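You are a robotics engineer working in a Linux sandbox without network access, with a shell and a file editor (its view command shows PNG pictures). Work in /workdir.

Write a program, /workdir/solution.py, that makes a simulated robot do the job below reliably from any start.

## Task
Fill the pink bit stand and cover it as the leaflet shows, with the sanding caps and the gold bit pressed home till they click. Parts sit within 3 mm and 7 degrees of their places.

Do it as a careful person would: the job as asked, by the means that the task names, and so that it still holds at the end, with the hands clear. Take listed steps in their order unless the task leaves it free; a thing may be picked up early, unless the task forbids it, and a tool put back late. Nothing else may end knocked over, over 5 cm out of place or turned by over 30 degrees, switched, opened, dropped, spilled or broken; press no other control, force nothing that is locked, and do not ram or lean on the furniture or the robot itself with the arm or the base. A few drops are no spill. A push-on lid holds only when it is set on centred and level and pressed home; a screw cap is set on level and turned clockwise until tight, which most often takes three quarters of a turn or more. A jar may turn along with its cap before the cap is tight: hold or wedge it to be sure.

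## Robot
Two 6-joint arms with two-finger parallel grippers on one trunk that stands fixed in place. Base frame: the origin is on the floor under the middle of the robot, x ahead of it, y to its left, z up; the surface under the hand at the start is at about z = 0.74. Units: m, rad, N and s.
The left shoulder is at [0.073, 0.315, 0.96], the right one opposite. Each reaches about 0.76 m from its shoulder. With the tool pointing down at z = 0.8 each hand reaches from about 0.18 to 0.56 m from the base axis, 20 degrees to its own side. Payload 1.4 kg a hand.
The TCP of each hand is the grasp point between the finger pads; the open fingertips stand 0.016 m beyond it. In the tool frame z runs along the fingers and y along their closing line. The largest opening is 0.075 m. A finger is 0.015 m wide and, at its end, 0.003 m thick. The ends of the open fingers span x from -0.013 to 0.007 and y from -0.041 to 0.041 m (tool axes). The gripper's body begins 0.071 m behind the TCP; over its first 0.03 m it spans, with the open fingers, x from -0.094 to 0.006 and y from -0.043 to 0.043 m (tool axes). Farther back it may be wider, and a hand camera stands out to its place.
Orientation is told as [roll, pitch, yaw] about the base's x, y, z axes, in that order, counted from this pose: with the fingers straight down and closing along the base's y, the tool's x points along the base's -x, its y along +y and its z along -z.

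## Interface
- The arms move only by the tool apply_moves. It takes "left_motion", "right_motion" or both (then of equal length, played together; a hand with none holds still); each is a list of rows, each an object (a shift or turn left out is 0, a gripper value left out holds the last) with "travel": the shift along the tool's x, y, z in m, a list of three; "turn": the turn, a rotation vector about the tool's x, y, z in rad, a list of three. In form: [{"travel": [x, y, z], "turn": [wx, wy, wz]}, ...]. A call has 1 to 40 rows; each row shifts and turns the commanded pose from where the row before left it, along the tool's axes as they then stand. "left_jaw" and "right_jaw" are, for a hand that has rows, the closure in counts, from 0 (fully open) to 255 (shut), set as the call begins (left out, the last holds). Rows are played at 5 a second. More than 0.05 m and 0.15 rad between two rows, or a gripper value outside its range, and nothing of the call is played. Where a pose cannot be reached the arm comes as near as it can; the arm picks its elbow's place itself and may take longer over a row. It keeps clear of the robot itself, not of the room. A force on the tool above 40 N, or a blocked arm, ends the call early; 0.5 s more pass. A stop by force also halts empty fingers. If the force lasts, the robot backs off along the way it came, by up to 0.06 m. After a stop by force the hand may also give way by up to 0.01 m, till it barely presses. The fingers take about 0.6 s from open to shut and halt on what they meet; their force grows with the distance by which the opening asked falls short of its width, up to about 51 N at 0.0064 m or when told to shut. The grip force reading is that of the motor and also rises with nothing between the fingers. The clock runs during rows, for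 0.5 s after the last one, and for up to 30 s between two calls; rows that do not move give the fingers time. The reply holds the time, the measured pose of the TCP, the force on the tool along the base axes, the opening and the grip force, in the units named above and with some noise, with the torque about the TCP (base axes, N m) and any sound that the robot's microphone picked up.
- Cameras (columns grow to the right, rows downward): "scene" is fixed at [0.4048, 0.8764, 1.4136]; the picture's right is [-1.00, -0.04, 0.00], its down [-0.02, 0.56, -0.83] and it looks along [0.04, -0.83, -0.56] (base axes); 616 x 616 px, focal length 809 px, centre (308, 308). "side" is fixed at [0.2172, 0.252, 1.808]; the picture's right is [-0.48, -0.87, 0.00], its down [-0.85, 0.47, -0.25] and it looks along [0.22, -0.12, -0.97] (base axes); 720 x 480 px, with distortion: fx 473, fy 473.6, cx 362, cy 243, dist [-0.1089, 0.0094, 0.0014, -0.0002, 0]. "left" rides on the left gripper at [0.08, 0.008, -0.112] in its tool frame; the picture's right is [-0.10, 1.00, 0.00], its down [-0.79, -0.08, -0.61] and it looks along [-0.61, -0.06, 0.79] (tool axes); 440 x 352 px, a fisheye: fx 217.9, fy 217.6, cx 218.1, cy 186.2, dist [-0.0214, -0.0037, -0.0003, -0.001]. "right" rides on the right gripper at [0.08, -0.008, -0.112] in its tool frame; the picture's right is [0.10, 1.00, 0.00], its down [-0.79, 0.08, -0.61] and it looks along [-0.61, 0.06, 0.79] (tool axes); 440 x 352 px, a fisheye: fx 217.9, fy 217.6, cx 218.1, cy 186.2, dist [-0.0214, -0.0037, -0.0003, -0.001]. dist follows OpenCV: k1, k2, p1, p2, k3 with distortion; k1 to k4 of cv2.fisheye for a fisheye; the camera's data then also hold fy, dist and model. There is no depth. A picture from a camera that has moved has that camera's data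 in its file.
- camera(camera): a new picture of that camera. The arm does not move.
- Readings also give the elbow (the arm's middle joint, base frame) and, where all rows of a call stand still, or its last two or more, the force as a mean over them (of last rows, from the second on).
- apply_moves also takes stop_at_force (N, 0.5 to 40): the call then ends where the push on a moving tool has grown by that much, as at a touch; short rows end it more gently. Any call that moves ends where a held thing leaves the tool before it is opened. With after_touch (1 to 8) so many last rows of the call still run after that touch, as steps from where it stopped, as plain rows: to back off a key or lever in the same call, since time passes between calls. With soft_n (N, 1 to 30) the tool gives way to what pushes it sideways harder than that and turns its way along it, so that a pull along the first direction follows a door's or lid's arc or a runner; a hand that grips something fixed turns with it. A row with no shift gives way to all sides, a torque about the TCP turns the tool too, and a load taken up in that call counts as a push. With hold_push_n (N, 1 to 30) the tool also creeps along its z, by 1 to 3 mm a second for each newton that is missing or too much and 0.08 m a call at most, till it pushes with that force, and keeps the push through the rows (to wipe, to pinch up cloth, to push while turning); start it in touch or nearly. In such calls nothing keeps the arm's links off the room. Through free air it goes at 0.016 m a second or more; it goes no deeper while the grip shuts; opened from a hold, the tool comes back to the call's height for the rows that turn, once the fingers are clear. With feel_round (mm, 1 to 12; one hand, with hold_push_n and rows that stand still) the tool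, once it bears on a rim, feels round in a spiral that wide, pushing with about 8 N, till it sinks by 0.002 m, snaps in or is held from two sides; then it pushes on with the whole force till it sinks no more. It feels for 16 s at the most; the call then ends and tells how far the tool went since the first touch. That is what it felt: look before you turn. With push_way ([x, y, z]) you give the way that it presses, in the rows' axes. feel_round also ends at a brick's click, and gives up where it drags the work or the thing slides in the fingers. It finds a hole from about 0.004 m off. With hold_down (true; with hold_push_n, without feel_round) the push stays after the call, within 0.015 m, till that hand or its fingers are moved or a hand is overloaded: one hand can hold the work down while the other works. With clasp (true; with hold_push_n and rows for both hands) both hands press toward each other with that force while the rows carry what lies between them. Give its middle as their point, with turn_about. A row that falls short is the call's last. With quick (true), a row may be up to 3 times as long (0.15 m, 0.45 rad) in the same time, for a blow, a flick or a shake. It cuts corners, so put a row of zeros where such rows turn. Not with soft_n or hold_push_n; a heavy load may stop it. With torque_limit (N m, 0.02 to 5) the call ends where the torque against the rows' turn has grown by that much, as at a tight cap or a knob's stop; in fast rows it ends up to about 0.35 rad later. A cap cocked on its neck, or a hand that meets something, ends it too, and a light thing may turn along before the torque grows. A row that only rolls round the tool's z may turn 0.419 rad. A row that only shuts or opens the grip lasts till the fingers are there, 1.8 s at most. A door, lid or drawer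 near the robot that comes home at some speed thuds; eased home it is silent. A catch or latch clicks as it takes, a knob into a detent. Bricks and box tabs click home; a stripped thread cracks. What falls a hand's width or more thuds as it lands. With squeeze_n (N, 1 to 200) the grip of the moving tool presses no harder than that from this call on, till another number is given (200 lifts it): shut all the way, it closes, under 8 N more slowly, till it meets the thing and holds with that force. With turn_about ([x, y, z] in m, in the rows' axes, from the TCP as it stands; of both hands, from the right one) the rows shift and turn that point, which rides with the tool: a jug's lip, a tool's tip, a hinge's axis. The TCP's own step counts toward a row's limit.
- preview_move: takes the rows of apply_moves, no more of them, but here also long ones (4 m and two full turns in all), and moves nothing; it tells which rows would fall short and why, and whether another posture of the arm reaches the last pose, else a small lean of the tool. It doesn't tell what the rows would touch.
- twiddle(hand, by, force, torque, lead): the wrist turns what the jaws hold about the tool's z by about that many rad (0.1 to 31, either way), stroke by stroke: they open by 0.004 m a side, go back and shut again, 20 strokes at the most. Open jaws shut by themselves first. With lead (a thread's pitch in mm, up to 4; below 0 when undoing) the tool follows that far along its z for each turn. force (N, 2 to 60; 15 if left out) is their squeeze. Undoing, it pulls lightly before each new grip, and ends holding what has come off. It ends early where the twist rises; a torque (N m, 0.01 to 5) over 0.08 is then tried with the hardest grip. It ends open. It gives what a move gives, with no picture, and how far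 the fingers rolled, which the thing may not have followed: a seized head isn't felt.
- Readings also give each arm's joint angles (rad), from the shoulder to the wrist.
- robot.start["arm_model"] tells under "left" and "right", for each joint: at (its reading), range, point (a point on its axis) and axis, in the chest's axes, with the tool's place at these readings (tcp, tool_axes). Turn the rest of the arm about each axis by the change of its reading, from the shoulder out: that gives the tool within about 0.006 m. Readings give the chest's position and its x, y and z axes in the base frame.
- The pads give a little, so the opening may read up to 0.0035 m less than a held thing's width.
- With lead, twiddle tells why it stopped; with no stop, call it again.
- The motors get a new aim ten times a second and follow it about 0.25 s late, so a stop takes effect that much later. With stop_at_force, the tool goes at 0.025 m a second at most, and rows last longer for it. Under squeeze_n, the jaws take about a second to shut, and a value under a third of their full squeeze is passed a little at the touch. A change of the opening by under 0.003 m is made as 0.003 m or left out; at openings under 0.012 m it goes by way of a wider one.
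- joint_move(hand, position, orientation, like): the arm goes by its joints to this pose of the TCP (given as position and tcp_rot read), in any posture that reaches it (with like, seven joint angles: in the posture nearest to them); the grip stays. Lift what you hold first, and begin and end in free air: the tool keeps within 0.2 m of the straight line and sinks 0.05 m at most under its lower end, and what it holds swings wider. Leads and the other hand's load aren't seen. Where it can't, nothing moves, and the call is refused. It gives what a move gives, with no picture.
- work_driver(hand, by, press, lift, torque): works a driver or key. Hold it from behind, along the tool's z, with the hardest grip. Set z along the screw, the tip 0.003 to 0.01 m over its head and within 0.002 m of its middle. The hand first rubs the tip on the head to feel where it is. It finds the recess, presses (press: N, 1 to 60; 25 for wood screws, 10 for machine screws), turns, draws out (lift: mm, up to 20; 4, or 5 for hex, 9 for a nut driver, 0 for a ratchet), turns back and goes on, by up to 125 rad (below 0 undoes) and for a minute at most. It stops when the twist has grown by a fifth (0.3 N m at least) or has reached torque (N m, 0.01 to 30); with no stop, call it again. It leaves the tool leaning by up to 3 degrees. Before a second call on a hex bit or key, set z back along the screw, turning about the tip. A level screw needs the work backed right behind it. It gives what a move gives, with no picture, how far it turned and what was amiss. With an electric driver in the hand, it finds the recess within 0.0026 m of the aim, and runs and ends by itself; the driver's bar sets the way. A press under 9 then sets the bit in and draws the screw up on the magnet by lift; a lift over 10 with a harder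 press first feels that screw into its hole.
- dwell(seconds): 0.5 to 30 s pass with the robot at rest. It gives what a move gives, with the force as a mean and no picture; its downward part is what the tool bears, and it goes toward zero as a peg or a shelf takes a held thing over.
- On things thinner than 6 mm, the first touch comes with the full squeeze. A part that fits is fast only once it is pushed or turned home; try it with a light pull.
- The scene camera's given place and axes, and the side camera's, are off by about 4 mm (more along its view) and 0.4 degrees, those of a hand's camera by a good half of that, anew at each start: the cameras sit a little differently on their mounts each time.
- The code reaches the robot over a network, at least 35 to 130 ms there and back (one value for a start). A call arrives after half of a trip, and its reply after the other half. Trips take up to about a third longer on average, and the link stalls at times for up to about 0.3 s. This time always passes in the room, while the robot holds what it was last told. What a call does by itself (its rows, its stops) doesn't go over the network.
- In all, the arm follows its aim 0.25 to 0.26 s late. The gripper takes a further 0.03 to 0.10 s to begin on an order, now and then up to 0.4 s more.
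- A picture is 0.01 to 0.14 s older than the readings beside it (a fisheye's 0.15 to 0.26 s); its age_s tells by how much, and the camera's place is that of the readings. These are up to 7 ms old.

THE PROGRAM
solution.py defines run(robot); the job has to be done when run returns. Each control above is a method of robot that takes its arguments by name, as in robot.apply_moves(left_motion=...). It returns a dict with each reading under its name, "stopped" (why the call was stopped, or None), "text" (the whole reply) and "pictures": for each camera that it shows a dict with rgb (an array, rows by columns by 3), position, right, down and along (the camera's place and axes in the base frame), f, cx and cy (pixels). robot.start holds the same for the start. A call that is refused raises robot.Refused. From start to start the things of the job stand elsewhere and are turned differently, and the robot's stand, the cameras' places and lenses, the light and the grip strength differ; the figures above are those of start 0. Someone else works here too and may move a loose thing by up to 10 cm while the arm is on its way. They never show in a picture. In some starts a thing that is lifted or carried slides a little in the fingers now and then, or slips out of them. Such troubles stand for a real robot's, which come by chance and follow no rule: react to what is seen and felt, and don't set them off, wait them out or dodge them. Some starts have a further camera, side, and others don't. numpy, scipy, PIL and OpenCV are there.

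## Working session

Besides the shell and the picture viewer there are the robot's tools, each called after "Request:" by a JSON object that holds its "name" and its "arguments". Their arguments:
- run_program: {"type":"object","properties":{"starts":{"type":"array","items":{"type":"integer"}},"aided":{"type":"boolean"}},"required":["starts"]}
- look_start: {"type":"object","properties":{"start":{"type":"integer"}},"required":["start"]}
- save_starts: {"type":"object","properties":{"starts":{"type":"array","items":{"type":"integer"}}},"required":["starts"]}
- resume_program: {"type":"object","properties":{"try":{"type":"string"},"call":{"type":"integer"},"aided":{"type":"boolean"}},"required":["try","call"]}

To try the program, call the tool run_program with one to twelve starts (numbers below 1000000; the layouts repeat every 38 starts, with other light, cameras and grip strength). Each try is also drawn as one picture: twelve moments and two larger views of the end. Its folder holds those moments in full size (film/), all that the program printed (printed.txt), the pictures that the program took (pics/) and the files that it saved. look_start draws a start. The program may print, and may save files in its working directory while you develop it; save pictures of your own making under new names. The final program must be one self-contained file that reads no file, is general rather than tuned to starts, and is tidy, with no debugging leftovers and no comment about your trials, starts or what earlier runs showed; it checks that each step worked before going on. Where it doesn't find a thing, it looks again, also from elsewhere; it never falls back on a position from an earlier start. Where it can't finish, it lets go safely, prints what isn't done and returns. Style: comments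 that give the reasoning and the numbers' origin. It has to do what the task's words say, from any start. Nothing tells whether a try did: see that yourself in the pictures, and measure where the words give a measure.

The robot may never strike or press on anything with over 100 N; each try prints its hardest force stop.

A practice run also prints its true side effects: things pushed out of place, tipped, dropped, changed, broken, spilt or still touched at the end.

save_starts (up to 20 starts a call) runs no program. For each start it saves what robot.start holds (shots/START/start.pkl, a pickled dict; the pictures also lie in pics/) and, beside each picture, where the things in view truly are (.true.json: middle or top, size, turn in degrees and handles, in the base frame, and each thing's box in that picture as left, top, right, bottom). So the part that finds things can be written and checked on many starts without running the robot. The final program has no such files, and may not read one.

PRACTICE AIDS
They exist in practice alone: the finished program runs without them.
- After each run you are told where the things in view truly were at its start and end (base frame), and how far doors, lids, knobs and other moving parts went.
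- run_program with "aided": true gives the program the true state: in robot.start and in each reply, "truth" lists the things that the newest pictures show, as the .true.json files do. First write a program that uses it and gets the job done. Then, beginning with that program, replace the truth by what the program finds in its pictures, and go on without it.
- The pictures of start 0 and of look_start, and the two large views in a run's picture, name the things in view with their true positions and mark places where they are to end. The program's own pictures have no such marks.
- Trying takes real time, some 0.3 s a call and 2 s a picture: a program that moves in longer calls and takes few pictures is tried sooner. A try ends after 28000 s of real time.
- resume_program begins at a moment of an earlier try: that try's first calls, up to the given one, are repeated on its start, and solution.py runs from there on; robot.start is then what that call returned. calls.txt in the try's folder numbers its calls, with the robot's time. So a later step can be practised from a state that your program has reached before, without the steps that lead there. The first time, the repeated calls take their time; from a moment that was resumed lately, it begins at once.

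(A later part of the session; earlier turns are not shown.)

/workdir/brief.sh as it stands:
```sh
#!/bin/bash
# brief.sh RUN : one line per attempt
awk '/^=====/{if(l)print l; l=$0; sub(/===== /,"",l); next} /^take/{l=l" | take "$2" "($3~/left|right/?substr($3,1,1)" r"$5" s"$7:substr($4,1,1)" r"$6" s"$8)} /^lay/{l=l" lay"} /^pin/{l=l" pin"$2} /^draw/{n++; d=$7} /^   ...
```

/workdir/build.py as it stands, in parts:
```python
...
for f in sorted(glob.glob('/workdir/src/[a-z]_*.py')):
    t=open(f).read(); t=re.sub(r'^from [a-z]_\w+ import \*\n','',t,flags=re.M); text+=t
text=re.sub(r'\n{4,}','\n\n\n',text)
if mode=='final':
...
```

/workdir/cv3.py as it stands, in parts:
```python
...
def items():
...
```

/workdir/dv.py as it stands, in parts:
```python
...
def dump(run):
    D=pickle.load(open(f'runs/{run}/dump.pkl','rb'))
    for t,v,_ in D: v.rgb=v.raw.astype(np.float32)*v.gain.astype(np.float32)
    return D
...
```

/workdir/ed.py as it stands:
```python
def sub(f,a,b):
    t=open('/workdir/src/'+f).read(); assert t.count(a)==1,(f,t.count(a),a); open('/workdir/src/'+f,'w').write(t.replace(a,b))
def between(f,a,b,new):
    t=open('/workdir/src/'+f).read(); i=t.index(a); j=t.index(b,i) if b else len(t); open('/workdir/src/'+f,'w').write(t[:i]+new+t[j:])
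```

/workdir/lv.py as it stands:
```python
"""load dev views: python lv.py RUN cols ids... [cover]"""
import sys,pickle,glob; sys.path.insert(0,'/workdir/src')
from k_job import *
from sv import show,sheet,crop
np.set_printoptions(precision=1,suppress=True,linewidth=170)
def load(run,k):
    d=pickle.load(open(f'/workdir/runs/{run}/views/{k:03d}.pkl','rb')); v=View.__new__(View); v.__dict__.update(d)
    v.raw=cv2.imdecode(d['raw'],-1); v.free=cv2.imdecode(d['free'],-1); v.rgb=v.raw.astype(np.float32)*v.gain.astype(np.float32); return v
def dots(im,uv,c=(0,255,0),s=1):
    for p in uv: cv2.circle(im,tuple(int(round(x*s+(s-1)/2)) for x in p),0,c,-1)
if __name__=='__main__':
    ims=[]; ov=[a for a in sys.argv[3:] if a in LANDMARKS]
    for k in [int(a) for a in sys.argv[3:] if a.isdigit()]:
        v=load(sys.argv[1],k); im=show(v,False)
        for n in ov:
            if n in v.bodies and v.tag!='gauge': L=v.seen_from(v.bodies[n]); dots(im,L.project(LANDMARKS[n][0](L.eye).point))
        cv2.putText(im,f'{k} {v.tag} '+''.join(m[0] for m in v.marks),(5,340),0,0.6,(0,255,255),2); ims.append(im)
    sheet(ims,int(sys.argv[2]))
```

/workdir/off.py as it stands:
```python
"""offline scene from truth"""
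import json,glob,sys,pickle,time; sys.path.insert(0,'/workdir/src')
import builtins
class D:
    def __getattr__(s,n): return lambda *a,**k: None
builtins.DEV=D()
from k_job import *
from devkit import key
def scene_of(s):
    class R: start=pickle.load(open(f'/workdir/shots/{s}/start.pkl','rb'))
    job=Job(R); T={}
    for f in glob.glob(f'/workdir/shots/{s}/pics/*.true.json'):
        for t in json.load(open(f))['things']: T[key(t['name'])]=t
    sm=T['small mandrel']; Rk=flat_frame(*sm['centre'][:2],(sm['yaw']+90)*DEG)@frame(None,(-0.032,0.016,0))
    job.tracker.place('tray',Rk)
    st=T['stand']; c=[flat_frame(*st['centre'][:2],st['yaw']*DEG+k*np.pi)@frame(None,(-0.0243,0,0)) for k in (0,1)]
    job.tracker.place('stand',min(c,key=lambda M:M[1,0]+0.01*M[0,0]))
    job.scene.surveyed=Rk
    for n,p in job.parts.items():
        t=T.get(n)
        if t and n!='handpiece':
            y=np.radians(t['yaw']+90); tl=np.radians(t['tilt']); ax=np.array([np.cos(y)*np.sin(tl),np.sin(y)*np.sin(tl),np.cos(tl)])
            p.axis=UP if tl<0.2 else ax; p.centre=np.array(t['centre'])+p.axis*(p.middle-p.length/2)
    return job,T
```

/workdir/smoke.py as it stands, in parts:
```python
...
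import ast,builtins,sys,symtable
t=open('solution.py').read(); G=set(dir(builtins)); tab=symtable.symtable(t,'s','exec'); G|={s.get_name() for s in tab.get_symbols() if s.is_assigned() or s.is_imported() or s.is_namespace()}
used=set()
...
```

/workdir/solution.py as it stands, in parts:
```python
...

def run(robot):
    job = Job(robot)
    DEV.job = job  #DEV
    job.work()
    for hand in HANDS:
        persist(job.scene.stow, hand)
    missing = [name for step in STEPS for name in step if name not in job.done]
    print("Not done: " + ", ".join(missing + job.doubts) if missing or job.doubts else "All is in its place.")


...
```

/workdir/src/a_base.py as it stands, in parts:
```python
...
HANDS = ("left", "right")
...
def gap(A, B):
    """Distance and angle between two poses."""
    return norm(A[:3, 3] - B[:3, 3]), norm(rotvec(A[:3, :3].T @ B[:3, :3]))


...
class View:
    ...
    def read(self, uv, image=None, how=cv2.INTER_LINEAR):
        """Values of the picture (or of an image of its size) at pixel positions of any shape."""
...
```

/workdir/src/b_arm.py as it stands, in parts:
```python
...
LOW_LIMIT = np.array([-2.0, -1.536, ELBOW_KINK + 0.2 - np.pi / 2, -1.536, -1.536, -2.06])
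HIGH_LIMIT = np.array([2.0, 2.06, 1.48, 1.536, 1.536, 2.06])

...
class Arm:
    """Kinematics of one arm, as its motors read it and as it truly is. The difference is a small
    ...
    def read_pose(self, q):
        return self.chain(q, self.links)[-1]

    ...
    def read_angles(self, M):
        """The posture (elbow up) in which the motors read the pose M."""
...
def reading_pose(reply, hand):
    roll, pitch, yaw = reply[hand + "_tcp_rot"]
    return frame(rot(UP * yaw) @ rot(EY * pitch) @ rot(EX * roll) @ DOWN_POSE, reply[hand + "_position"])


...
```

```bash
cd /workdir; cp solution.py /tmp/sol_dev_prev.py; python - <<'E'
import glob,re
t=open('src/a_base.py').read()+re.sub(r'^from [a-z]_\w+ import \*\n','',open('src/b_arm.py').read(),flags=re.M)
t+='''
def run(robot):
    r=robot.start; print(r['text'][:1500])
    for h in HANDS:
        a=Arm(h); M=reading_pose(r,h); print(h,a.read_angles(M).round(2).tolist(),r[h+'_joint angles'],gap(M,a.read_pose(a.read_angles(M))))
    import pickle; pickle.dump({k:v for k,v in r.items()},open('r.pkl','wb'))
'''
open('solution.py','w').write(t)
E
```

```text
(no output)
```

Request:
{"name": "resume_program", "arguments": {"try": "runs/041_start12", "call": 287, "aided": true}}

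```text
start 12: the program ran to its end; ended at 606 s after 0 calls; force stops 0; side effects: none; picture: runs/042_start12/film.png
truly, at the start (base frame, m): bit stand middle [0.474, 0.08, 0.765], turned 180.0 degrees; orange polisher middle [0.592, 0.215, 0.746], turned -74.0 degrees; blue polisher middle [0.633, 0.279, 0.746], turned 156.0 degrees; green polisher middle [0.499, 0.232, 0.766], turned -149.0 degrees; yellow polisher middle [0.54, 0.306, 0.767], turned -90.0 degrees; pink polisher middle [0.615, 0.244, 0.747], turned 103.0 degrees; white polisher middle [0.508, 0.338, 0.767], turned -90.0 degrees; small mandrel middle [0.572, 0.274, 0.765], turned -90.0 degrees; medium mandrel middle [0.513, 0.393, 0.746], turned -103.0 degrees; large mandrel middle [0.635, 0.321, 0.748], turned 17.0 degrees; purple brush bit middle [0.54, 0.274, 0.767], turned 68.0 degrees; red felt bit middle [0.508, 0.274, 0.766], turned -90.0 degrees; drill handpiece middle [0.637, -0.099, 0.799], turned -81.0 degrees; clear dust cover middle [0.515, -0.161, 0.783], turned 47.0 degrees; small sanding cap middle [0.472, 0.25, 0.753], turned -90.0 degrees; medium sanding cap middle [0.472, 0.33, 0.755], turned -90.0 degrees
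truly, at the end (base frame, m): bit stand middle [0.474, 0.078, 0.765], turned 179.0 degrees; orange polisher middle [0.573, 0.059, 0.767], turned -24.0 degrees; blue polisher middle [0.543, 0.06, 0.77], turned -113.0 degrees; green polisher middle [0.508, 0.229, 0.767], turned -138.0 degrees; yellow polisher middle [0.534, 0.31, 0.767], turned -74.0 degrees; pink polisher middle [0.619, 0.247, 0.748], turned 102.0 degrees; white polisher middle [0.498, 0.336, 0.767], turned -61.0 degrees; small mandrel middle [0.572, 0.285, 0.766], turned -102.0 degrees; medium mandrel middle [0.513, 0.393, 0.746], turned -103.0 degrees; large mandrel middle [0.635, 0.321, 0.748], turned 17.0 degrees; purple brush bit middle [0.541, 0.278, 0.768], turned 74.0 degrees; red felt bit middle [0.51, 0.272, 0.767], turned -69.0 degrees; drill handpiece middle [0.637, -0.099, 0.799], turned -81.0 degrees; clear dust cover middle [0.515, -0.161, 0.783], turned 47.0 degrees; small sanding cap middle [0.339, 0.443, 0.745], turned -167.0 degrees; medium sanding cap middle [0.465, 0.311, 0.756], turned -70.0 degrees
time_s: 606.3
left_position: [0.259, 0.4503, 0.9643]
left_tcp_rot: [0.075, -0.349, 0.159]
left_contact_force: [1.0, 0.5, 0.2]
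left_torque: [0.04, 0.01, 0.04]
left_opening: 0.0036
left_grip_force: 0.1
left_joint angles: [-0.63, -0.257, 0.0, 2.11, 0.942, 1.482, -0.443]
left_elbow: [0.022, 0.272, 1.2149]
right_position: [0.5058, 0.2791, 0.7169]
right_tcp_rot: [-1.222, 0.007, 2.438]
right_contact_force: [-3.1, -0.4, 9.6]
right_torque: [0.14, 0.67, 0.07]
right_opening: 0.0
right_grip_force: 43.1
right_joint angles: [1.005, 1.838, 0.0, 0.344, -0.258, 1.702, -1.531]
right_elbow: [0.2071, -0.0679, 0.8899]
right hand out of reach, approached as far as the arm can: row 14 (row 14: the arm would meet the robot's body; short by 0.016 m and 0.017 rad)
right joints allow a turn about the tool's z of: [0.0, -0.349]
chest position: [-0.0002, 0.0, 0.96]
chest axes: [[1.0, 0.0, 0.0002], [0.0, 1.0, 0.0001], [-0.0002, -0.0001, 1.0]]
left [0.63, -0.26, 0.54, 0.94, -0.09, 0.44] [-0.63, -0.257, 0.0, 2.11, 0.942, 1.482, -0.443] (np.float64(5.551115123125783e-17), np.float64(1.095761516685868e-16))
right [1.0, 1.84, -1.22, -0.26, -0.13, -1.53] [1.005, 1.838, 0.0, 0.344, -0.258, 1.702, -1.531] (np.float64(1.5700924586837752e-16), np.float64(1.4486848918217868e-16))
```

```bash
cd /workdir; awk '/===== green 1/{f=1} /===== green 3/{exit} f' runs/041_start12/log.txt | cut -c1-200; cat t_pin.py; for r in runs/039*; do echo $r; ./brief.sh $(basename $r); done
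```

```text
===== green 1 t 88.3
  [v17 look l t call 38]
  [v18 look l st call 40]
  [v19 look l st call 42]
  fit green m0.83 [501, 233, 779] [0.0, 0.0, 1.0] err [-2.3  1.4  0.2] tilt 2
options [(np.float64(0.85), 'green', True), (np.float64(0.9), 'green', False), (np.float64(0.66), 'small cap', False), (np.float64(0.79), 'red', False), (np.float64(1.01), 'gold', False)]
take small cap left risk 0.03 slant -35 w 9.6 open 21 z [0.22, 0.53, -0.82] foot [-5.3  0.  18.9] h [9.1]
  [v20 look l ts call 44]
recheck 0.59 1.0 [-0.  -0.4  0. ] ['tray', 'stand']
miss [ 0.2 -0.5  0.1] push 1.7
  [v21 down l  call 47]
width 9.0 planned 9.6
lay small cap left risk 0.12 slant -35 w 9.6 open 16 z [-0.09, 0.49, -0.87] foot [-5.3  0.  18.9] h [1.8]
  [v22 look l  call 52]
===== green 2 t 150.1
  [v23 look l t call 59]
  [v24 look l st call 61]
  [v25 look l st call 63]
  fit green m0.83 [502, 234, 779] [0.0, 0.0, 1.0] err [-1.8  1.3 -0.8] tilt 3
options [(np.float64(0.34), 'green', True), (np.float64(0.93), 'green', False), (np.float64(0.6), 'red', False), (np.float64(0.96), 'gold', False)]
take green left risk 0.34 slant -1 w 12.0 open 16 z [0.0, -0.01, -1.0] foot [ 4.2  0.  40.1] h [29.2]
pin 0.47 [ 32.1  -0.9 -12.3] [ 0.5  0.8 -0.5]
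  [v26 look r s call 66]
  press [ 0.8  0.3 -4.7] -0.4 0
  press [ 1.2  0.6 -5.7] 4.3 0
  press [ 1.4  2.3 -6.1] 4.5 0
  press [ 0.1  2.1 -6.5] 7.0 0
  press [ 1.6  1.9 -7.5] 8.4 0
  press [ 1.2  1.8 -7.4] 8.7 0
  press [ 0.7  1.9 -7.9] 7.7 0
  press [ 1.1  0.9 -8.2] 8.6 0
  press [ 0.7  1.7 -9. ] 9.5 0
  press [ 1.5  1.6 -9. ] 7.0 0
  press [  1.1   1.  -10.3] 12.0 0
  press [  0.8   0.3 -10.9] 10.7 0
  press [  0.4   1.7 -11.8] 14.8 0
  press [  1.2   1.6 -12.5] 14.9 0
  press [  1.8   1.  -12.9] 17.1 0
  [v27 look l t call 90]
recheck 0.59 1.0 [0.4 0.8 0. ] ['tray']
miss [-0.1  0.4  0.4] push 1.3
  [v28 down l  call 94]
width 11.3 planned 12.0
  [v29 look l  call 96]
   tray share 0.23 12.83
   tray share 0.25 13.44
draw t 217 ahead 0.0 drawn 0.0 F [-1.5, 1.2, 4.7] pin 13.1 op 11.3 tilt 0.07 true [0.5, 0.228, 0.768] 2 ref [0.566, 0.282, 0.766]
   << 97 ['stopped in row 8 (left hand): the held thing left the tool; the commanded pose is now the measured one'] stopped in row 8 (left hand): the held thing left the tool; the commanded pose is no
!!!!! SETBACK the left arm stopped: stopped in row 8 (left hand): the held thing left the tool; the commanded pose is now the measured one
!!!!! SETBACK the green has to be taken anew
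===== orange 1 t 229.6
  [v30 look l s call 105]
  [v31 look l  call 107]
  [v32 look l s call 109]
  fit orange m0.57 [582, 210, 746] [-0.96, -0.28, 0.03] err [-2.   3.2 -0.1] tilt 90
options [(np.float64(2.1), 'orange', True), (np.float64(0.3), 'orange', False)]
take orange left risk 0.20 slant 146 w 42.0 open 64 z [0.09, -0.43, -0.9] foot [ 3.4 21.  12.9] h [0.6]
  [v33 look l s call 112]
recheck 0.68 0.25 [0.4 2.8 0. ] ['stand']
miss [-0.5  0.2 -0.2] push 1.3
  [v34 down l  call 116]
width 41.2 planned 42.0
lay orange left risk 0.05 slant 146 w 42.0 open 48 z [-0.07, 0.01, -1.0] foot [ 3.4 21.  12.9] h [3.2]
  [v35 look l s call 121]
===== orange 2 t 281.7
  [v36 look l st call 131]
  [v37 look l t call 133]
  [v38 look l st call 135]
  fit orange m0.74 [308, 251, 746] [-0.2, -0.98, -0.01] err [-3.1 -1.   0.3] tilt 90
  [v39 look l t call 137]
  [v40 look l ts call 139]
  [v41 look l ts call 141]
  [v42 look l t call 143]
  [v43 look l ts call 145]
  [v44 look l t call 147]
  fit green m0.72 [504, 227, 779] [0.0, 0.0, 1.0] err [-1.6  1.9 -0.9] tilt 3
  fit yellow m0.69 [531, 307, 779] [0.0, 0.0, 1.0] err [-2.9  2.1 -0.9] tilt 0
  fit pink m0.49 [629, 244, 746] [0.99, 0.11, -0.08] err [-1.6  2.9 -1.2] tilt 99
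  fit white m0.75 [493, 333, 779] [0.0, 0.0, 1.0] err [-4.1  1.4 -0.9] tilt 0
  fit purple m0.71 [538, 275, 781] [0.0, 0.0, 1.0] err [-2.   1.1 -1.4] tilt 2
  fit red m0.65 [506, 270, 778] [0.0, 0.0, 1.0] err [-2.8  2.  -0.4] tilt 0
  fit medium cap m0.62 [460, 307, 755] [0.0, 0.0, 1.0] err [-3.1  0.6 -0.3] tilt 0
  fit large cap m0.59 [460, 369, 748] [-1.0, 0.02, 0.0] 
  fit small mandrel m0.56 [569, 283, 778] [0.0, 0.0, 1.0] err [-2.3  2.5 -1.4] tilt 3
  fit medium mandrel m0.77 [508, 397, 745] [-0.97, 0.25, -0.02] err [-4.3  1.7 -0.9] tilt 94
  fit large mandrel m0.66 [638, 331, 746] [-0.31, 0.95, 0.0] err [-2.   3.7 -1.8] tilt 93
  fit gold m0.65 [543, 243, 778] [0.0, 0.0, 1.0] 
  [v45 look l s call 149]
  [v46 look l t call 151]
  [v47 look l st call 153]
  fit orange m0.78 [309, 250, 747] [-0.24, -0.97, 0.07] err [-2.4 -1.4 -0.3] tilt 90
options [(np.float64(0.05), 'orange', True)]
take orange left risk 0.05 slant 49 w 12.0 open 27 z [0.15, 0.58, -0.8] foot [24.6  0.  33.5] h [1.8]
  [v48 look l st call 155]
recheck 0.65 1.0 [-0. -0.  0.] ['stand', 'tray']
miss [ 0.1 -0.3 -0.5] push 1.9
  [v49 down l  call 159]
width 10.5 planned 12.0
  [v50 nofingers r  call 166]
  gauge: no fingers
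  [v51 gauge r  call 170]
  gauge orange 0.44 foot shift [ 0.   0.  -0.7] swing 5
  [v52 gauge r  call 174]
  gauge orange 0.59 foot shift [ 0.5  0.  -0.2] swing 5
goal risk 0.0 slant 55
  [v53 look l s call 176]
  [v54 look l s call 178]
poke [-0.5  0. ] [-0.8 -0. ] [ 0.9 -0.4] depth 7.6 lag 3.4 push 1.7 
  [v55 look l s call 189]
  [v56 look l s call 191]
seat orange 0.77 0.64 2.52 [-0.4 -0.1 -1.6] 0
===== blue 1 t 423.3
  [v57 look l t call 193]
  [v58 look l st call 195]
  [v59 look l t call 197]
  fit blue m0.70 [631, 263, 746] [-0.43, -0.9, -0.03] err [-3.1  2.5  0.3] tilt 90
options [(np.float64(0.68), 'blue', True), (np.float64(0.16), 'blue', False)]
take blue left risk 0.06 slant -51 w 12.0 open 30 z [0.35, 0.54, -0.76] foot [-21.2   0.   31.2] h [0.7]
  [v60 look l t call 199]
recheck 0.52 1.0 [-0.8 -0.4  0. ] ['tray']
miss [-0.6  0.5  0.4] push -1.1
  [v61 down l  call 207]
width 10.9 planned 12.0
lay blue left risk 0.06 slant -51 w 12.0 open 18 z [0.11, -0.61, -0.78] foot [-21.2   0.   31.2] h [1.5]
  [v62 look l  call 212]
===== blue 2 t 467.8
  [v63 look r st call 221]
  [v64 look r  call 223]
  [v65 look r s call 225]
  fit blue m0.74 [309, -105, 747] [-0.15, 0.98, 0.11] err [ 1.9 -1.5 -0.2] tilt 90
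options [(np.float64(0.06), 'blue', True)]
take blue right risk 0.06 slant 47 w 12.0 open 34 z [0.09, -0.59, -0.8] foot [21.5  0.  32.6] h [1.8]
  [v66 look r s call 227]
recheck 0.54 0.54 [-0.8 -0.8  0. ] ['stand']
miss [-0.7 -0.6 -3.4] push 17.4
  [v67 down r  call 235]
width 10.9 planned 12.0
  [v68 gauge l  call 242]
  gauge blue 0.77 foot shift [ 1.4 -0.   0.9] swing 4
goal risk 0.0 slant 51
  [v69 look r s call 244]
  [v70 look r s call 246]
poke [-0.5  0. ] [-1.  -0.5] [1.2 0.4] depth 4.5 lag 3.8 push 7.0 
poke [-0.5  0.2] [-0.6  0.1] [0.6 1. ] depth 4.8 lag 3.6 push 9.3 
poke [-1.5  0.5] [-1.4  0.2] [0.8 1.7] depth 12.5 lag -1.5 push 1.3 
  [v71 look r s call 273]
  [v72 look r s call 275]
seat blue 0.71 0.55 1.87 [-1.  -0.1 -1.5] 3
from off import *
for s in (0,2,3,4,5,6,10,12,13,14,20,21,26,28,31,33,34,35):
    job,T=scene_of(s); sc,rig=job.scene,job.rig; tray=job.tracker.body('tray')
    for p in job.parts.values():
        if p.centre is None or not job.wedged(p): continue
        t=time.time()
        pin=best_pin(rig.arms['right'],'right',tray,p,sc.fixed(),sc.loose())
        loc=carry(inverse(tray),carry(pin.pose,THUMB))[:2]; bit=carry(inverse(tray),p.centre)[:2]
        e=np.array([TRAY_BOXES[0].low[:2],TRAY_BOXES[0].high[:2]]); lever=((loc-e)/(bit-e)).min()
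        arm=rig.arms['right']; balls=arm_balls(arm,arm.angles(pin.pose))
        res=[]
        for m in (0.004,):
            lo=Room([],[sc.balls(),balls+(0,0,0,m)])
            g=best_grasp(rig.arms['left'],'left',p,0.04*SLANTS**2,sc.fixed(),lo,[],True)
            la=rig.arms['left']
            res.append(f"grasp {g.risk:.2f} slant {slant_of(g.held)/DEG:.0f} gap {ball_gap(arm_balls(la,la.angles(g.pose)),balls)/MM:.0f}")
        print(s,p.name,(bit/MM).round(),'pin',round(pin.risk,2),(loc/MM).round(),f"lever {lever:.2f} leeway {leeway(arm.angles(pin.pose)):.2f}",pin.pose[:3,2].round(1),'|',' | '.join(res),round(time.time()-t,1))
runs/039_start0
 !no clear way for the right hand !no clear way for the right hand !no clear way for the right hand !no clear way for the right hand !no clear way for the right hand !no clear way for the right hand !no clear way for the right hand !no clear way for the right hand !no clear way for the right hand !no clear way for the right hand !no clear way for the right hand !no clear way for the right hand !no clear way for the right hand !no clear way for the right hand !no clear way for the right hand !no clear way for the right hand !no clear way for the right hand
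orange 0 t 89.1 | take orange l r0.01 s2 pin0.12 SLIP draw8:11.9 !left arm stopped: stopped in row 1 (left han !orange has to be taken anew
orange 1 t 171.7 | take orange l r0.02 s-2 pin0.13 !a straight move is out of reach
orange 2 t 290.4 | take orange l r0.03 s11 pin0.13 SLIP draw8:9.2 !left arm stopped: stopped in row 38 (left ha !orange has to be taken anew !right arm stopped: out of reach
runs/039_start12
 !no clear way for the right hand !no clear way for the right hand !no clear way for the right hand !no clear way for the right hand !no clear way for the right hand !no clear way for the right hand !no clear way for the right hand !no clear way for the right hand !no clear way for the right hand !no clear way for the right hand !no clear way for the right hand !no clear way for the right hand !no clear way for the right hand !no clear way for the right hand !no clear way for the right hand !no clear way for the right hand !no clear way for the right hand !no clear way for the right hand !no clear way for the right hand !no clear way for the right hand !no clear way for the right hand !no clear way for the right hand !no clear way for the right hand !no clear way for the right hand !no clear way for the right hand !no clear way for the right hand !no clear way for the right hand !no clear way for the right hand !no clear way for the right hand !no clear way for the right hand !no clear way for the right hand !no clear way for the right hand !no clear way for the right hand !no clear way for the right hand !no clear way for the right hand !no clear way for the right hand !no clear way for the right hand !no clear way for the right hand !no clear way for the right hand
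green 0 t 113.8 | take gold l r0.01 s-36
runs/039_start20
medium mandrel 0 t 94.3 | take medium l r0.12 s-1 pin0.21 draw27:28.2 p p seat
runs/039_start33
white 0 t 88.1 | take white l r0.05 s30 pin0.25 draw31:35.7 p p p seat
runs/039_start4
medium mandrel 0 t 86.2 | take medium l r0.18 s35 pin0.14 draw7:13.4 p p p p p p p p p seat
runs/039_start6
green 0 t 88.1 | take green l r0.03 s4 pin0.15 draw29:30.5 p seat
yellow 0 t 396.5 | take yellow l r0.01 s-2 pin0.19 draw28:29.2 p seat
```

```bash
cd /workdir; python - <<'E'
from ed import *
sub('b_arm.py','HIGH_LIMIT = np.array([2.0, 2.06, 1.48, 1.536, 1.536, 2.06])','HIGH_LIMIT = np.array([2.0, 1.75, 1.48, 1.536, 1.536, 2.06])       # any lower, the upper arm would meet the plinth')
E
sed -i 's/print(s,p.name,(bit\/MM).round(),/print(s,tray[:2,3].round(2).tolist(),p.name,(bit\/MM).round(),arm.angles(pin.pose)[:3].round(2).tolist(),/' t_pin.py; OMP_NUM_THREADS=1 python t_pin.py; cat off.py
```

```text
0 [0.49, 0.24] orange [ 7. 56.] [1.09, 1.36, -0.76] pin 0.11 [-21.  18.] lever 0.69 leeway 0.37 [ 0.6  0.5 -0.7] | grasp 0.00 slant 2 gap 5 1.9
2 [0.49, 0.19] green [  4. -12.] [1.01, 0.99, -0.05] pin 0.17 [-36. -36.] lever 0.56 leeway 0.43 [ 0.6  0.4 -0.7] | grasp 0.01 slant 6 gap 1 1.7
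3 [0.49, 0.19] orange [-22.  60.] [0.7, 1.3, -0.67] pin 0.13 [ 6. 19.] lever 0.67 leeway 0.45 [ 0.2  0.8 -0.6] | grasp 0.00 slant -0 gap 10 1.9
4 [0.49, 0.14] medium mandrel [48. 63.] [0.89, 1.17, -0.68] pin 0.15 [-11.   6.] lever 0.56 leeway 0.40 [ 0.3  0.3 -0.9] | grasp 0.11 slant -0 gap 0 1.6
5 [0.49, 0.19] purple [9. 7.] [0.95, 0.99, -0.02] pin 0.14 [-27. -21.] lever 0.62 leeway 0.48 [ 0.5  0.6 -0.7] | grasp 0.00 slant -0 gap 9 1.8
6 [0.49, 0.19] green [ -3. -18.] [1.11, 1.28, -0.66] pin 0.16 [-38.  18.] lever 0.58 leeway 0.47 [ 0.6  0.3 -0.7] | grasp 0.01 slant 1 gap 5 1.8
6 [0.49, 0.19] yellow [-5. 32.] [1.07, 1.11, -0.25] pin 0.16 [-39.   0.] lever 0.58 leeway 0.44 [ 0.6  0.4 -0.7] | grasp 0.00 slant 3 gap 5 1.8
10 [0.49, 0.24] purple [ 4. 44.] [1.11, 1.38, -0.76] pin 0.13 [-26.   9.] lever 0.67 leeway 0.37 [ 0.7  0.4 -0.6] | grasp 0.00 slant 3 gap 9 1.9
12 [0.54, 0.29] green [-41. -58.] [0.7, 1.44, -0.83] pin 0.49 [-12. -57.] lever 0.73 leeway 0.30 [ 0.4  0.8 -0.5] | grasp 0.65 slant -1 gap -4 1.6
13 [0.49, 0.19] purple [ 3. 32.] [1.03, 1.09, -0.25] pin 0.12 [-28.  -3.] lever 0.65 leeway 0.40 [ 0.6  0.4 -0.7] | grasp 0.00 slant 0 gap 5 1.8
14 [0.54, 0.24] white [-2. 19.] [0.84, 1.21, -0.5] pin 0.15 [-35. -15.] lever 0.61 leeway 0.36 [ 0.6  0.5 -0.7] | grasp 0.01 slant 6 gap 2 1.6
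20 [0.49, 0.19] medium mandrel [-36.   0.] [0.59, 1.34, -0.7] pin 0.15 [  3. -25.] lever 0.62 leeway 0.41 [ 0.1  0.8 -0.6] | grasp 0.11 slant -0 gap 4 1.8
21 [0.48, 0.19] green [-38.  21.] [0.64, 1.27, -0.65] pin 0.12 [ -1. -10.] lever 0.64 leeway 0.48 [ 0.1  0.7 -0.7] | grasp 0.03 slant 22 gap -15 1.8
26 [0.49, 0.19] large mandrel [-24.  56.] [0.73, 1.24, -0.61] pin 0.11 [ 4. 17.] lever 0.68 leeway 0.36 [ 0.3  0.6 -0.7] | grasp 0.12 slant -10 gap 9 1.7
28 [0.49, 0.19] blue [-16.  49.] [0.69, 1.26, -0.58] pin 0.14 [3. 7.] lever 0.64 leeway 0.49 [ 0.3  0.7 -0.6] | grasp 0.01 slant 0 gap 11 1.8
28 [0.49, 0.19] yellow [-48.   8.] [0.62, 1.33, -0.76] pin 0.14 [ -7. -19.] lever 0.64 leeway 0.37 [ 0.1  0.7 -0.7] | grasp 0.01 slant -10 gap 11 1.8
28 [0.49, 0.19] pink [-26. -32.] [0.54, 1.35, -0.74] pin 0.2 [ 19. -49.] lever 0.52 leeway 0.39 [ 0.1  0.8 -0.6] | grasp 0.01 slant -2 gap 4 2.1
31 [0.54, 0.14] white [-37.  11.] [0.5, 1.34, -0.73] pin 0.15 [  1. -18.] lever 0.63 leeway 0.40 [ 0.2  0.8 -0.6] | grasp 0.01 slant 0 gap 12 2.0
33 [0.49, 0.2] white [-36.  12.] [0.65, 1.23, -0.61] pin 0.2 [ -7. -27.] lever 0.50 leeway 0.52 [ 0.2  0.6 -0.8] | grasp 0.01 slant -9 gap 8 1.7
34 [0.49, 0.19] green [ -4. -12.] [0.97, 1.02, 0.26] pin 0.19 [-39. -35.] lever 0.57 leeway 0.44 [ 0.6  0.7 -0.5] | grasp 0.01 slant 1 gap 3 1.9
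35 [0.49, 0.29] blue [23. 58.] [0.88, 1.45, -0.83] pin 0.19 [6. 6.] lever 0.58 leeway 0.30 [ 0.6  0.7 -0.5] | grasp 0.01 slant -1 gap 7 1.6
"""offline scene from truth"""
import json,glob,sys,pickle,time; sys.path.insert(0,'/workdir/src')
import builtins
class D:
    def __getattr__(s,n): return lambda *a,**k: None
builtins.DEV=D()
from k_job import *
from devkit import key
def scene_of(s):
    class R: start=pickle.load(open(f'/workdir/shots/{s}/start.pkl','rb'))
    job=Job(R); T={}
    for f in glob.glob(f'/workdir/shots/{s}/pics/*.true.json'):
        for t in json.load(open(f))['things']: T[key(t['name'])]=t
    sm=T['small mandrel']; Rk=flat_frame(*sm['centre'][:2],(sm['yaw']+90)*DEG)@frame(None,(-0.032,0.016,0))
    job.tracker.place('tray',Rk)
    st=T['stand']; c=[flat_frame(*st['centre'][:2],st['yaw']*DEG+k*np.pi)@frame(None,(-0.0243,0,0)) for k in (0,1)]
    job.tracker.place('stand',min(c,key=lambda M:M[1,0]+0.01*M[0,0]))
    job.scene.surveyed=Rk
    for n,p in job.parts.items():
        t=T.get(n)
        if t and n!='handpiece':
            y=np.radians(t['yaw']+90); tl=np.radians(t['tilt']); ax=np.array([np.cos(y)*np.sin(tl),np.sin(y)*np.sin(tl),np.cos(tl)])
            p.axis=UP if tl<0.2 else ax; p.centre=np.array(t['centre'])+p.axis*(p.middle-p.length/2)
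    return job,T
```

```bash
cd /workdir; cat t_way.py; head -30 runs/041_start12/log.txt | cut -c1-120 | uniq -c; OMP_NUM_THREADS=1 python t_way.py 2>&1 | tail -30
```

```text
from off import *
for run,s,v in (('039_start12',12,6),('039_start0',0,6)):
    d=pickle.load(open(f'runs/{run}/views/{v:03d}.pkl','rb'))
    class R: start=pickle.load(open(f'/workdir/shots/{s}/start.pkl','rb'))
    job=Job(R); rig,sc=job.rig,job.scene
    for n,M in d['bodies'].items(): job.tracker.place(n,M)
    for h in HANDS: rig.q[h]=rig.arms[h].angles(d['poses'][h])
    print(run,rig.q['right'].round(2).tolist(),rig.pose('right')[:3,3].round(3).tolist(),rig.pose('right')[:3,2].round(2).tolist(),rig.pose('left')[:3,3].round(3).tolist())
    room=sc.room(); room.boxes.append(HAZE)
    arm=rig.arms['right']
    def parts(path):
        P=arm.pose(path); other=arm_balls(rig.arms['left'],rig.q['left'])
        return [round(Room([b]).clearance(P,0.075,0.1).min()/MM) for b in room.boxes],round(ball_gap(arm_balls(arm,path),other).min()/MM)
    print('start',parts(rig.q['right'][None]))
    poses,sight=rig.viewpoints('right',np.r_[USUAL['plate'],TABLE],room,WIDE)
    for M in poses[::40]:
        q=arm.angles(M); print(q.round(1).tolist(),parts(np.linspace(rig.q['right'],q,40)))
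    print('park',parts(np.linspace(rig.q['right'],arm.angles(PARKED['right']),40)),len(room.boxes))
    start=rig.pose('right'); hand='right'
    for lift in (0,0.03,0.06,0.1,0.15):
        up=within_reach(rig.straight(hand,start,shifted(start,UP*lift))); print(lift,len(up),up[-1].round(2).tolist(),rig.room_for(hand,up,room,0.075).round(3).tolist())
      1   [v1 look l t call 4]
      1   [v2 look l t call 6]
      1   [v3 look l s call 8]
      1   [v4 look l s call 10]
      1   [v5 look r st call 13]
      1   [v6 look r st call 15]
     24 !!!!! SETBACK no clear way for the right hand
039_start12 [0.51, 1.0, -0.57, 1.11, 0.41, -1.14] [0.465, -0.04, 0.814] [-0.16, 0.36, -0.92] [0.273, 0.452, 0.962]
start ([100, 100, 50, 44, 57, -8, -6, -3, 100, 100, 100, 27], 395)
[-0.5, 0.6, -0.1, 1.0, 0.6, 1.6] ([100, 100, 50, 44, 57, -8, -53, -34, 100, 100, 96, 27], 395)
[0.1, 0.2, 0.2, 0.7, -0.1, 0.3] ([100, 100, 50, 44, 57, -8, -37, -20, 100, 100, 100, 27], 395)
park ([100, 100, 50, 44, 57, -8, -36, -20, 93, 29, 100, 27], 395) 12
Traceback (most recent call last):
  File "/workdir/t_way.py", line 21, in <module>
    up=within_reach(rig.straight(hand,start,shifted(start,UP*lift))); print(lift,len(up),up[-1].round(2).tolist(),rig.room_for(hand,up,room,0.075).round(3).tolist())
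       ^^^^^^^^^^^^
NameError: name 'within_reach' is not defined. Did you mean: 'within_pad'?
```

```bash
cd /workdir; grep -n -B9 -A6 "<< .*force" runs/041_start15/log.txt | cut -c1-260; grep -l "<< .*force" runs/*/log.txt
```

```text
72-  [v36 look r s call 107]
73-poke [-0.5  0. ] [-0.6  0.4] [1.2 0.7] depth 4.5 lag 3.9 push 11.1 
74-poke [-0.5 -0.5] [-0.6 -0.1] [-0.1  0.3] depth 11.4 lag -0.4 push 0.5 
75-  [v37 look r s call 125]
76-  [v38 look r s call 127]
77-seat orange 0.58 0.48 2.55 [-0.9 -0.8 -1.8] 4
78-===== blue 1 t 252.8
79-  [v39 look l st call 130]
80-  [v40 look l t call 132]
81:   << 133 ['stopped in row 26 (left hand): the force on the tool passed its limit at 40 N (the readings are from after the stop); the commanded pose is now the measured one'] stopped in row 26 (left hand): the force on the tool passed its limit at 40 N (the
82-!!!!! SETBACK the left arm stopped: stopped in row 26 (left hand): the force on the tool passed its limit at 40 N (the readings are from after the stop); the commanded pose is now the measured one
83-  [v41 look l  call 135]
84-  fit blue m0.44 [590, 62, 746] [0.46, -0.88, -0.11] err [-1.7 -1.1  1.1] tilt 90
85-  fit large cap m0.35 [592, 45, 751] [-0.57, -0.67, -0.48] 
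86-options [(np.float64(2.11), 'blue', True), (np.float64(0.19), 'blue', False)]
87-take blue left risk 0.09 slant 131 w 12.0 open 22 z [0.27, -0.5, -0.82] foot [24.9  0.  -7.1] h [1.]
--
238-  [v109 look l t call 438]
239-  [v110 look l ts call 440]
240-  fit medium mandrel m0.66 [472, 97, 781] [0.0, 0.0, 1.0] err [-1.  -0.9 -0.2] tilt 0
241-options [(np.float64(0.01), 'medium mandrel', True)]
242-take medium mandrel left risk 0.01 slant 20 w 9.4 open 26 z [0.33, -0.1, -0.94] foot [11.6  0.  42.5] h [31.9]
243-  [v111 look l t call 442]
244-recheck 0.59 1.0 [-0.4 -0.   0. ] ['tray']
245-miss [-0.6  0.2  0.1] push 1.8
246-  [v112 down l  call 446]
247:   << 447 ['stopped in row 1 (left hand): the force on the tool passed its limit at 40 N (the readings are from after the stop); the commanded pose is now the measured one'] stopped in row 1 (left hand): the force on the tool passed its limit at 40 N (the 
248-!!!!! SETBACK the left arm stopped: stopped in row 1 (left hand): the force on the tool passed its limit at 40 N (the readings are from after the stop); the commanded pose is now the measured one
249-===== medium mandrel 2 t 775.5
250-  [v113 look l t call 450]
251-  [v114 look l ts call 452]
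252-  [v115 look l t call 454]
253-  fit medium mandrel m0.49 [422, 146, 746] [-1.0, -0.0, 0.02] err [-52.2  -0.6 -75.7] tilt 4
runs/019_start0/log.txt
runs/032_start15/log.txt
runs/038_start6/log.txt
runs/041_start12/log.txt
runs/041_start15/log.txt
```

```bash
cd /workdir; sed -n '253,275p' runs/041_start15/log.txt | cut -c1-200; grep -B6 -A3 "<< .*force" runs/032_start15/log.txt runs/038_start6/log.txt -h | cut -c1-160; sed -n '131,135p;445,449p' runs/041_start15/calls.txt; python lv.py 041_start15 3 40 41 111 112 113 114; cat > rp.py <<'E'
from lv import *
for run,k in (('041_start15',40),('041_start15',41),('041_start15',112)):
    v=load(run,k)
    for h in HANDS: print(k,h,v.poses[h][:3,3].round(3).tolist(),v.poses[h][:3,2].round(2).tolist(), Arm(h).read_angles(v.poses[h]).round(2).tolist())
E
python rp.py; ls view
```

```text
  fit medium mandrel m0.49 [422, 146, 746] [-1.0, -0.0, 0.02] err [-52.2  -0.6 -75.7] tilt 4
options [(np.float64(1.82), 'medium mandrel', True), (np.float64(0.41), 'medium mandrel', False), (np.float64(0.37), 'medium cap', False), (np.float64(0.35), 'purple', False)]
take purple left risk 0.06 slant 93 w 2.4 open 17 z [0.03, 0.02, -1.0] foot [ 6.   0.  11.8] h [2.]
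  [v116 look l ts call 456]
recheck 0.45 1.0 [-1.2 -0.4  0. ] ['tray', 'stand']
miss [ 0.3 -0.1  0.8] push -0.5
  [v117 down l  call 462]
width 0.8 planned 2.4
lay purple left risk 0.05 slant 93 w 2.4 open 8 z [-0.01, 0.04, -1.0] foot [ 6.   0.  11.8] h [2.6]
  [v118 look l  call 467]
===== large mandrel 1 t 820.6
  [v119 look l t call 477]
  [v120 look l ts call 479]
  [v121 look l  call 481]
lost large mandrel
  [v122 look l t call 483]
  [v123 look l t call 485]
  [v124 look l s call 487]
  [v125 look l t call 489]
  fit red m0.50 [467, 53, 767] [0.04, 1.0, 0.06] err [ -8.4 -23.4   0.8] tilt 0
lost large cap
  fit large mandrel m0.40 [590, 106, 746] [0.54, 0.84, 0.02] err [ 2.  -2.6 -1.9] tilt 93
  fit gold m0.48 [506, 28, 778] [0.0, 0.0, 1.0] 
  [v107 look l t call 430]
  fit pink m0.63 [689, 168, 746] [-0.96, -0.28, -0.0] err [0.4 0.5 0. ] tilt 90
options [(np.float64(2.11), 'pink', True), (np.float64(2.17), 'pink', False)]
!!!!! SETBACK no way to take the pink
===== pink 6 t 726.6
  [v108 look l t call 433]
   << 434 ['stopped in row 11 (left hand): the force on the tool passed its limit at 40 N (the readings are from after the stop); the commanded pose is now the 
!!!!! SETBACK the left arm stopped: stopped in row 11 (left hand): the force on the tool passed its limit at 40 N (the readings are from after the stop); the co
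  [v109 look l  call 436]
  [v110 look l  call 438]
--
draw t 576 ahead 2.0 drawn 28.7 F [-2.2, -0.3, -11.6] pin 12.3 op 10.5 tilt 0.89 true [0.462, 0.215, 0.781] 1 ref [0.497, 0.166, 0.766]
   <<< ["right hand out of reach, approached as far as the arm can: row 4 (row 4: the arm would meet the robot's body; short by 0.005 m and 0.0 rad)"]
!!!!! SETBACK the right arm stopped: out of reach
lay yellow left risk 0.15 slant -2 w 12.0 open 18 z [-0.14, 0.64, -0.75] foot [-2.5  0.  37.8] h [9.9]
!!!!! SETBACK no clear way for the right hand
  [v96 look l  call 267]
   << 274 ['stopped in row 1 (left hand): the force on the tool passed its limit at 44 N (the readings are from after the stop); the commanded pose is now the m
!!!!! SETBACK the left arm stopped: stopped in row 1 (left hand): the force on the tool passed its limit at 44 N (the readings are from after the stop); the com
lay yellow left risk 0.15 slant -2 w 12.0 open 18 z [-0.14, 0.64, -0.75] foot [-2.5  0.  37.8] h [9.9]
  [v97 look l  call 277]
131 265.4 s apply_moves
132 265.5 s camera
133 271.5 s apply_moves
134 273.9 s apply_moves
135 274.0 s camera
445 773.1 s apply_moves
446 773.2 s camera
447 774.1 s apply_moves
448 775.5 s apply_moves
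449 778.0 s apply_moves
40 left [0.618, 0.079, 0.816] [0.49, 0.35, -0.8] [-0.47, 1.41, -1.33, 1.16, 0.56, -1.0]
40 right [0.27, -0.451, 0.96] [0.34, -0.07, -0.94] [-0.65, -0.19, 0.5, 0.94, 0.15, -0.44]
41 left [0.598, 0.032, 0.821] [0.22, -0.57, -0.79] [-0.38, 1.2, -0.91, 0.8, -0.46, 0.71]
41 right [0.27, -0.451, 0.96] [0.34, -0.07, -0.94] [-0.65, -0.19, 0.5, 0.94, 0.15, -0.45]
112 left [0.469, 0.098, 0.789] [0.34, -0.09, -0.94] [-0.47, 0.73, 0.04, 0.45, 0.07, -0.17]
112 right [0.272, -0.448, 0.961] [0.35, -0.06, -0.94] [-0.64, -0.2, 0.5, 0.94, 0.16, -0.44]
a.png
all0.png
all1.png
all2.png
all3.png
all4.png
all5.png
all6.png
b.png
fit1.pkl
fit1.png
fit10.pkl
fit10.png
fit14.pkl
fit14.png
fit18.pkl
fit18.png
fit2.pkl
fit2.png
fit23.pkl
fit23.png
fit25.pkl
fit25.png
fit3.pkl
fit3.png
fit31.pkl
fit31.png
fit37.pkl
fit37.png
fit4.pkl
fit4.png
fit5.pkl
fit5.png
fit6.pkl
fit6.png
fit8.pkl
fit8.png
g.png
m1.png
m2.png
m3.png
tr1.png
tr2.png
tr3.png
```

Request:
{"name": "resume_program", "arguments": {"try": "runs/041_start15", "call": 133, "aided": true}}

```text
start 15: the program ran to its end; ended at 272 s after 0 calls; force stops 1, the hardest at 40 N; side effects: none; picture: runs/043_start15/film.png
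truly, at the start (base frame, m): bit stand middle [0.448, -0.108, 0.765], turned 6.0 degrees; orange polisher middle [0.422, 0.02, 0.752], turned -145.0 degrees; blue polisher middle [0.571, 0.084, 0.746], turned -156.0 degrees; green polisher middle [0.458, 0.042, 0.767], turned -90.0 degrees; yellow polisher middle [0.401, 0.081, 0.752], turned 102.0 degrees; pink polisher middle [0.659, 0.192, 0.746], turned -108.0 degrees; white polisher middle [0.458, 0.138, 0.767], turned -90.0 degrees; small mandrel middle [0.522, 0.074, 0.765], turned -90.0 degrees; medium mandrel middle [0.458, 0.106, 0.767], turned -90.0 degrees; large mandrel middle [0.566, 0.11, 0.748], turned 131.0 degrees; purple brush bit middle [0.395, 0.159, 0.746], turned 121.0 degrees; red felt bit middle [0.458, 0.074, 0.766], turned -90.0 degrees; drill handpiece middle [0.575, -0.335, 0.799], turned -90.0 degrees; clear dust cover middle [0.461, -0.423, 0.783], turned -51.0 degrees; small sanding cap middle [0.422, 0.05, 0.753], turned -90.0 degrees; medium sanding cap middle [0.422, 0.13, 0.755], turned -90.0 degrees
truly, at the end (base frame, m): bit stand middle [0.448, -0.108, 0.765], turned 6.0 degrees; orange polisher middle [0.347, -0.102, 0.767], turned 112.0 degrees; blue polisher middle [0.571, 0.084, 0.746], turned -156.0 degrees; green polisher middle [0.408, -0.096, 0.767], turned -40.0 degrees; yellow polisher middle [0.401, 0.083, 0.752], turned 102.0 degrees; pink polisher middle [0.659, 0.192, 0.746], turned -108.0 degrees; white polisher middle [0.458, 0.139, 0.767], turned -90.0 degrees; small mandrel middle [0.522, 0.074, 0.765], turned -90.0 degrees; medium mandrel middle [0.458, 0.106, 0.767], turned -90.0 degrees; large mandrel middle [0.566, 0.11, 0.748], turned 131.0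 degrees; purple brush bit middle [0.395, 0.159, 0.746], turned 121.0 degrees; red felt bit middle [0.458, 0.075, 0.766], turned -90.0 degrees; drill handpiece middle [0.575, -0.335, 0.799], turned -90.0 degrees; clear dust cover middle [0.461, -0.423, 0.783], turned -51.0 degrees; small sanding cap middle [0.422, 0.05, 0.753], turned -90.0 degrees; medium sanding cap middle [0.422, 0.13, 0.755], turned -90.0 degrees
time_s: 271.5
left_position: [0.5636, 0.0338, 0.8212]
left_tcp_rot: [0.105, -0.68, -1.812]
left_contact_force: [-0.6, 0.6, -4.9]
left_mean force: [-46.54, 13.92, -5.45]
left_torque: [0.01, 0.02, 0.0]
left_opening: 0.0032
left_grip_force: 0.0
left_joint angles: [0.368, 1.246, 0.0, 0.546, 1.115, 0.918, -1.326]
left_elbow: [0.312, 0.2031, 1.0439]
right_position: [0.2561, -0.4433, 0.9614]
right_tcp_rot: [-0.045, -0.323, -0.082]
right_contact_force: [-0.3, 0.6, 0.3]
right_mean force: [-0.18, -0.37, -0.2]
right_torque: [0.0, 0.01, -0.01]
right_opening: 0.004
right_grip_force: 0.1
right_joint angles: [-0.627, -0.246, 0.0, 2.107, 0.979, 1.445, -0.518]
right_elbow: [0.0241, -0.2739, 1.2161]
left joints allow a turn about the tool's z of: [0.698, -0.175]
chest position: [0.0001, -0.0002, 0.96]
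chest axes: [[1.0, 0.0, 0.0], [0.0, 1.0, 0.0], [0.0, 0.0, 1.0]]
stops so far: 1, the hardest at 40 N
stopped in row 26 (left hand): the force on the tool passed its limit at 40 N (the readings are from after the stop); the commanded pose is now the measured one
left [-0.37, 1.25, -1.03, 1.12, -0.65, 1.33] [0.368, 1.246, 0.0, 0.546, 1.115, 0.918, -1.326] (np.float64(2.2247786310271853e-16), np.float64(8.84899594019116e-17))
right [-0.63, -0.25, 0.54, 0.98, 0.13, -0.52] [-0.627, -0.246, 0.0, 2.107, 0.979, 1.445, -0.518] (np.float64(2.2887833992611187e-16), np.float64(2.419776923031146e-16))
```

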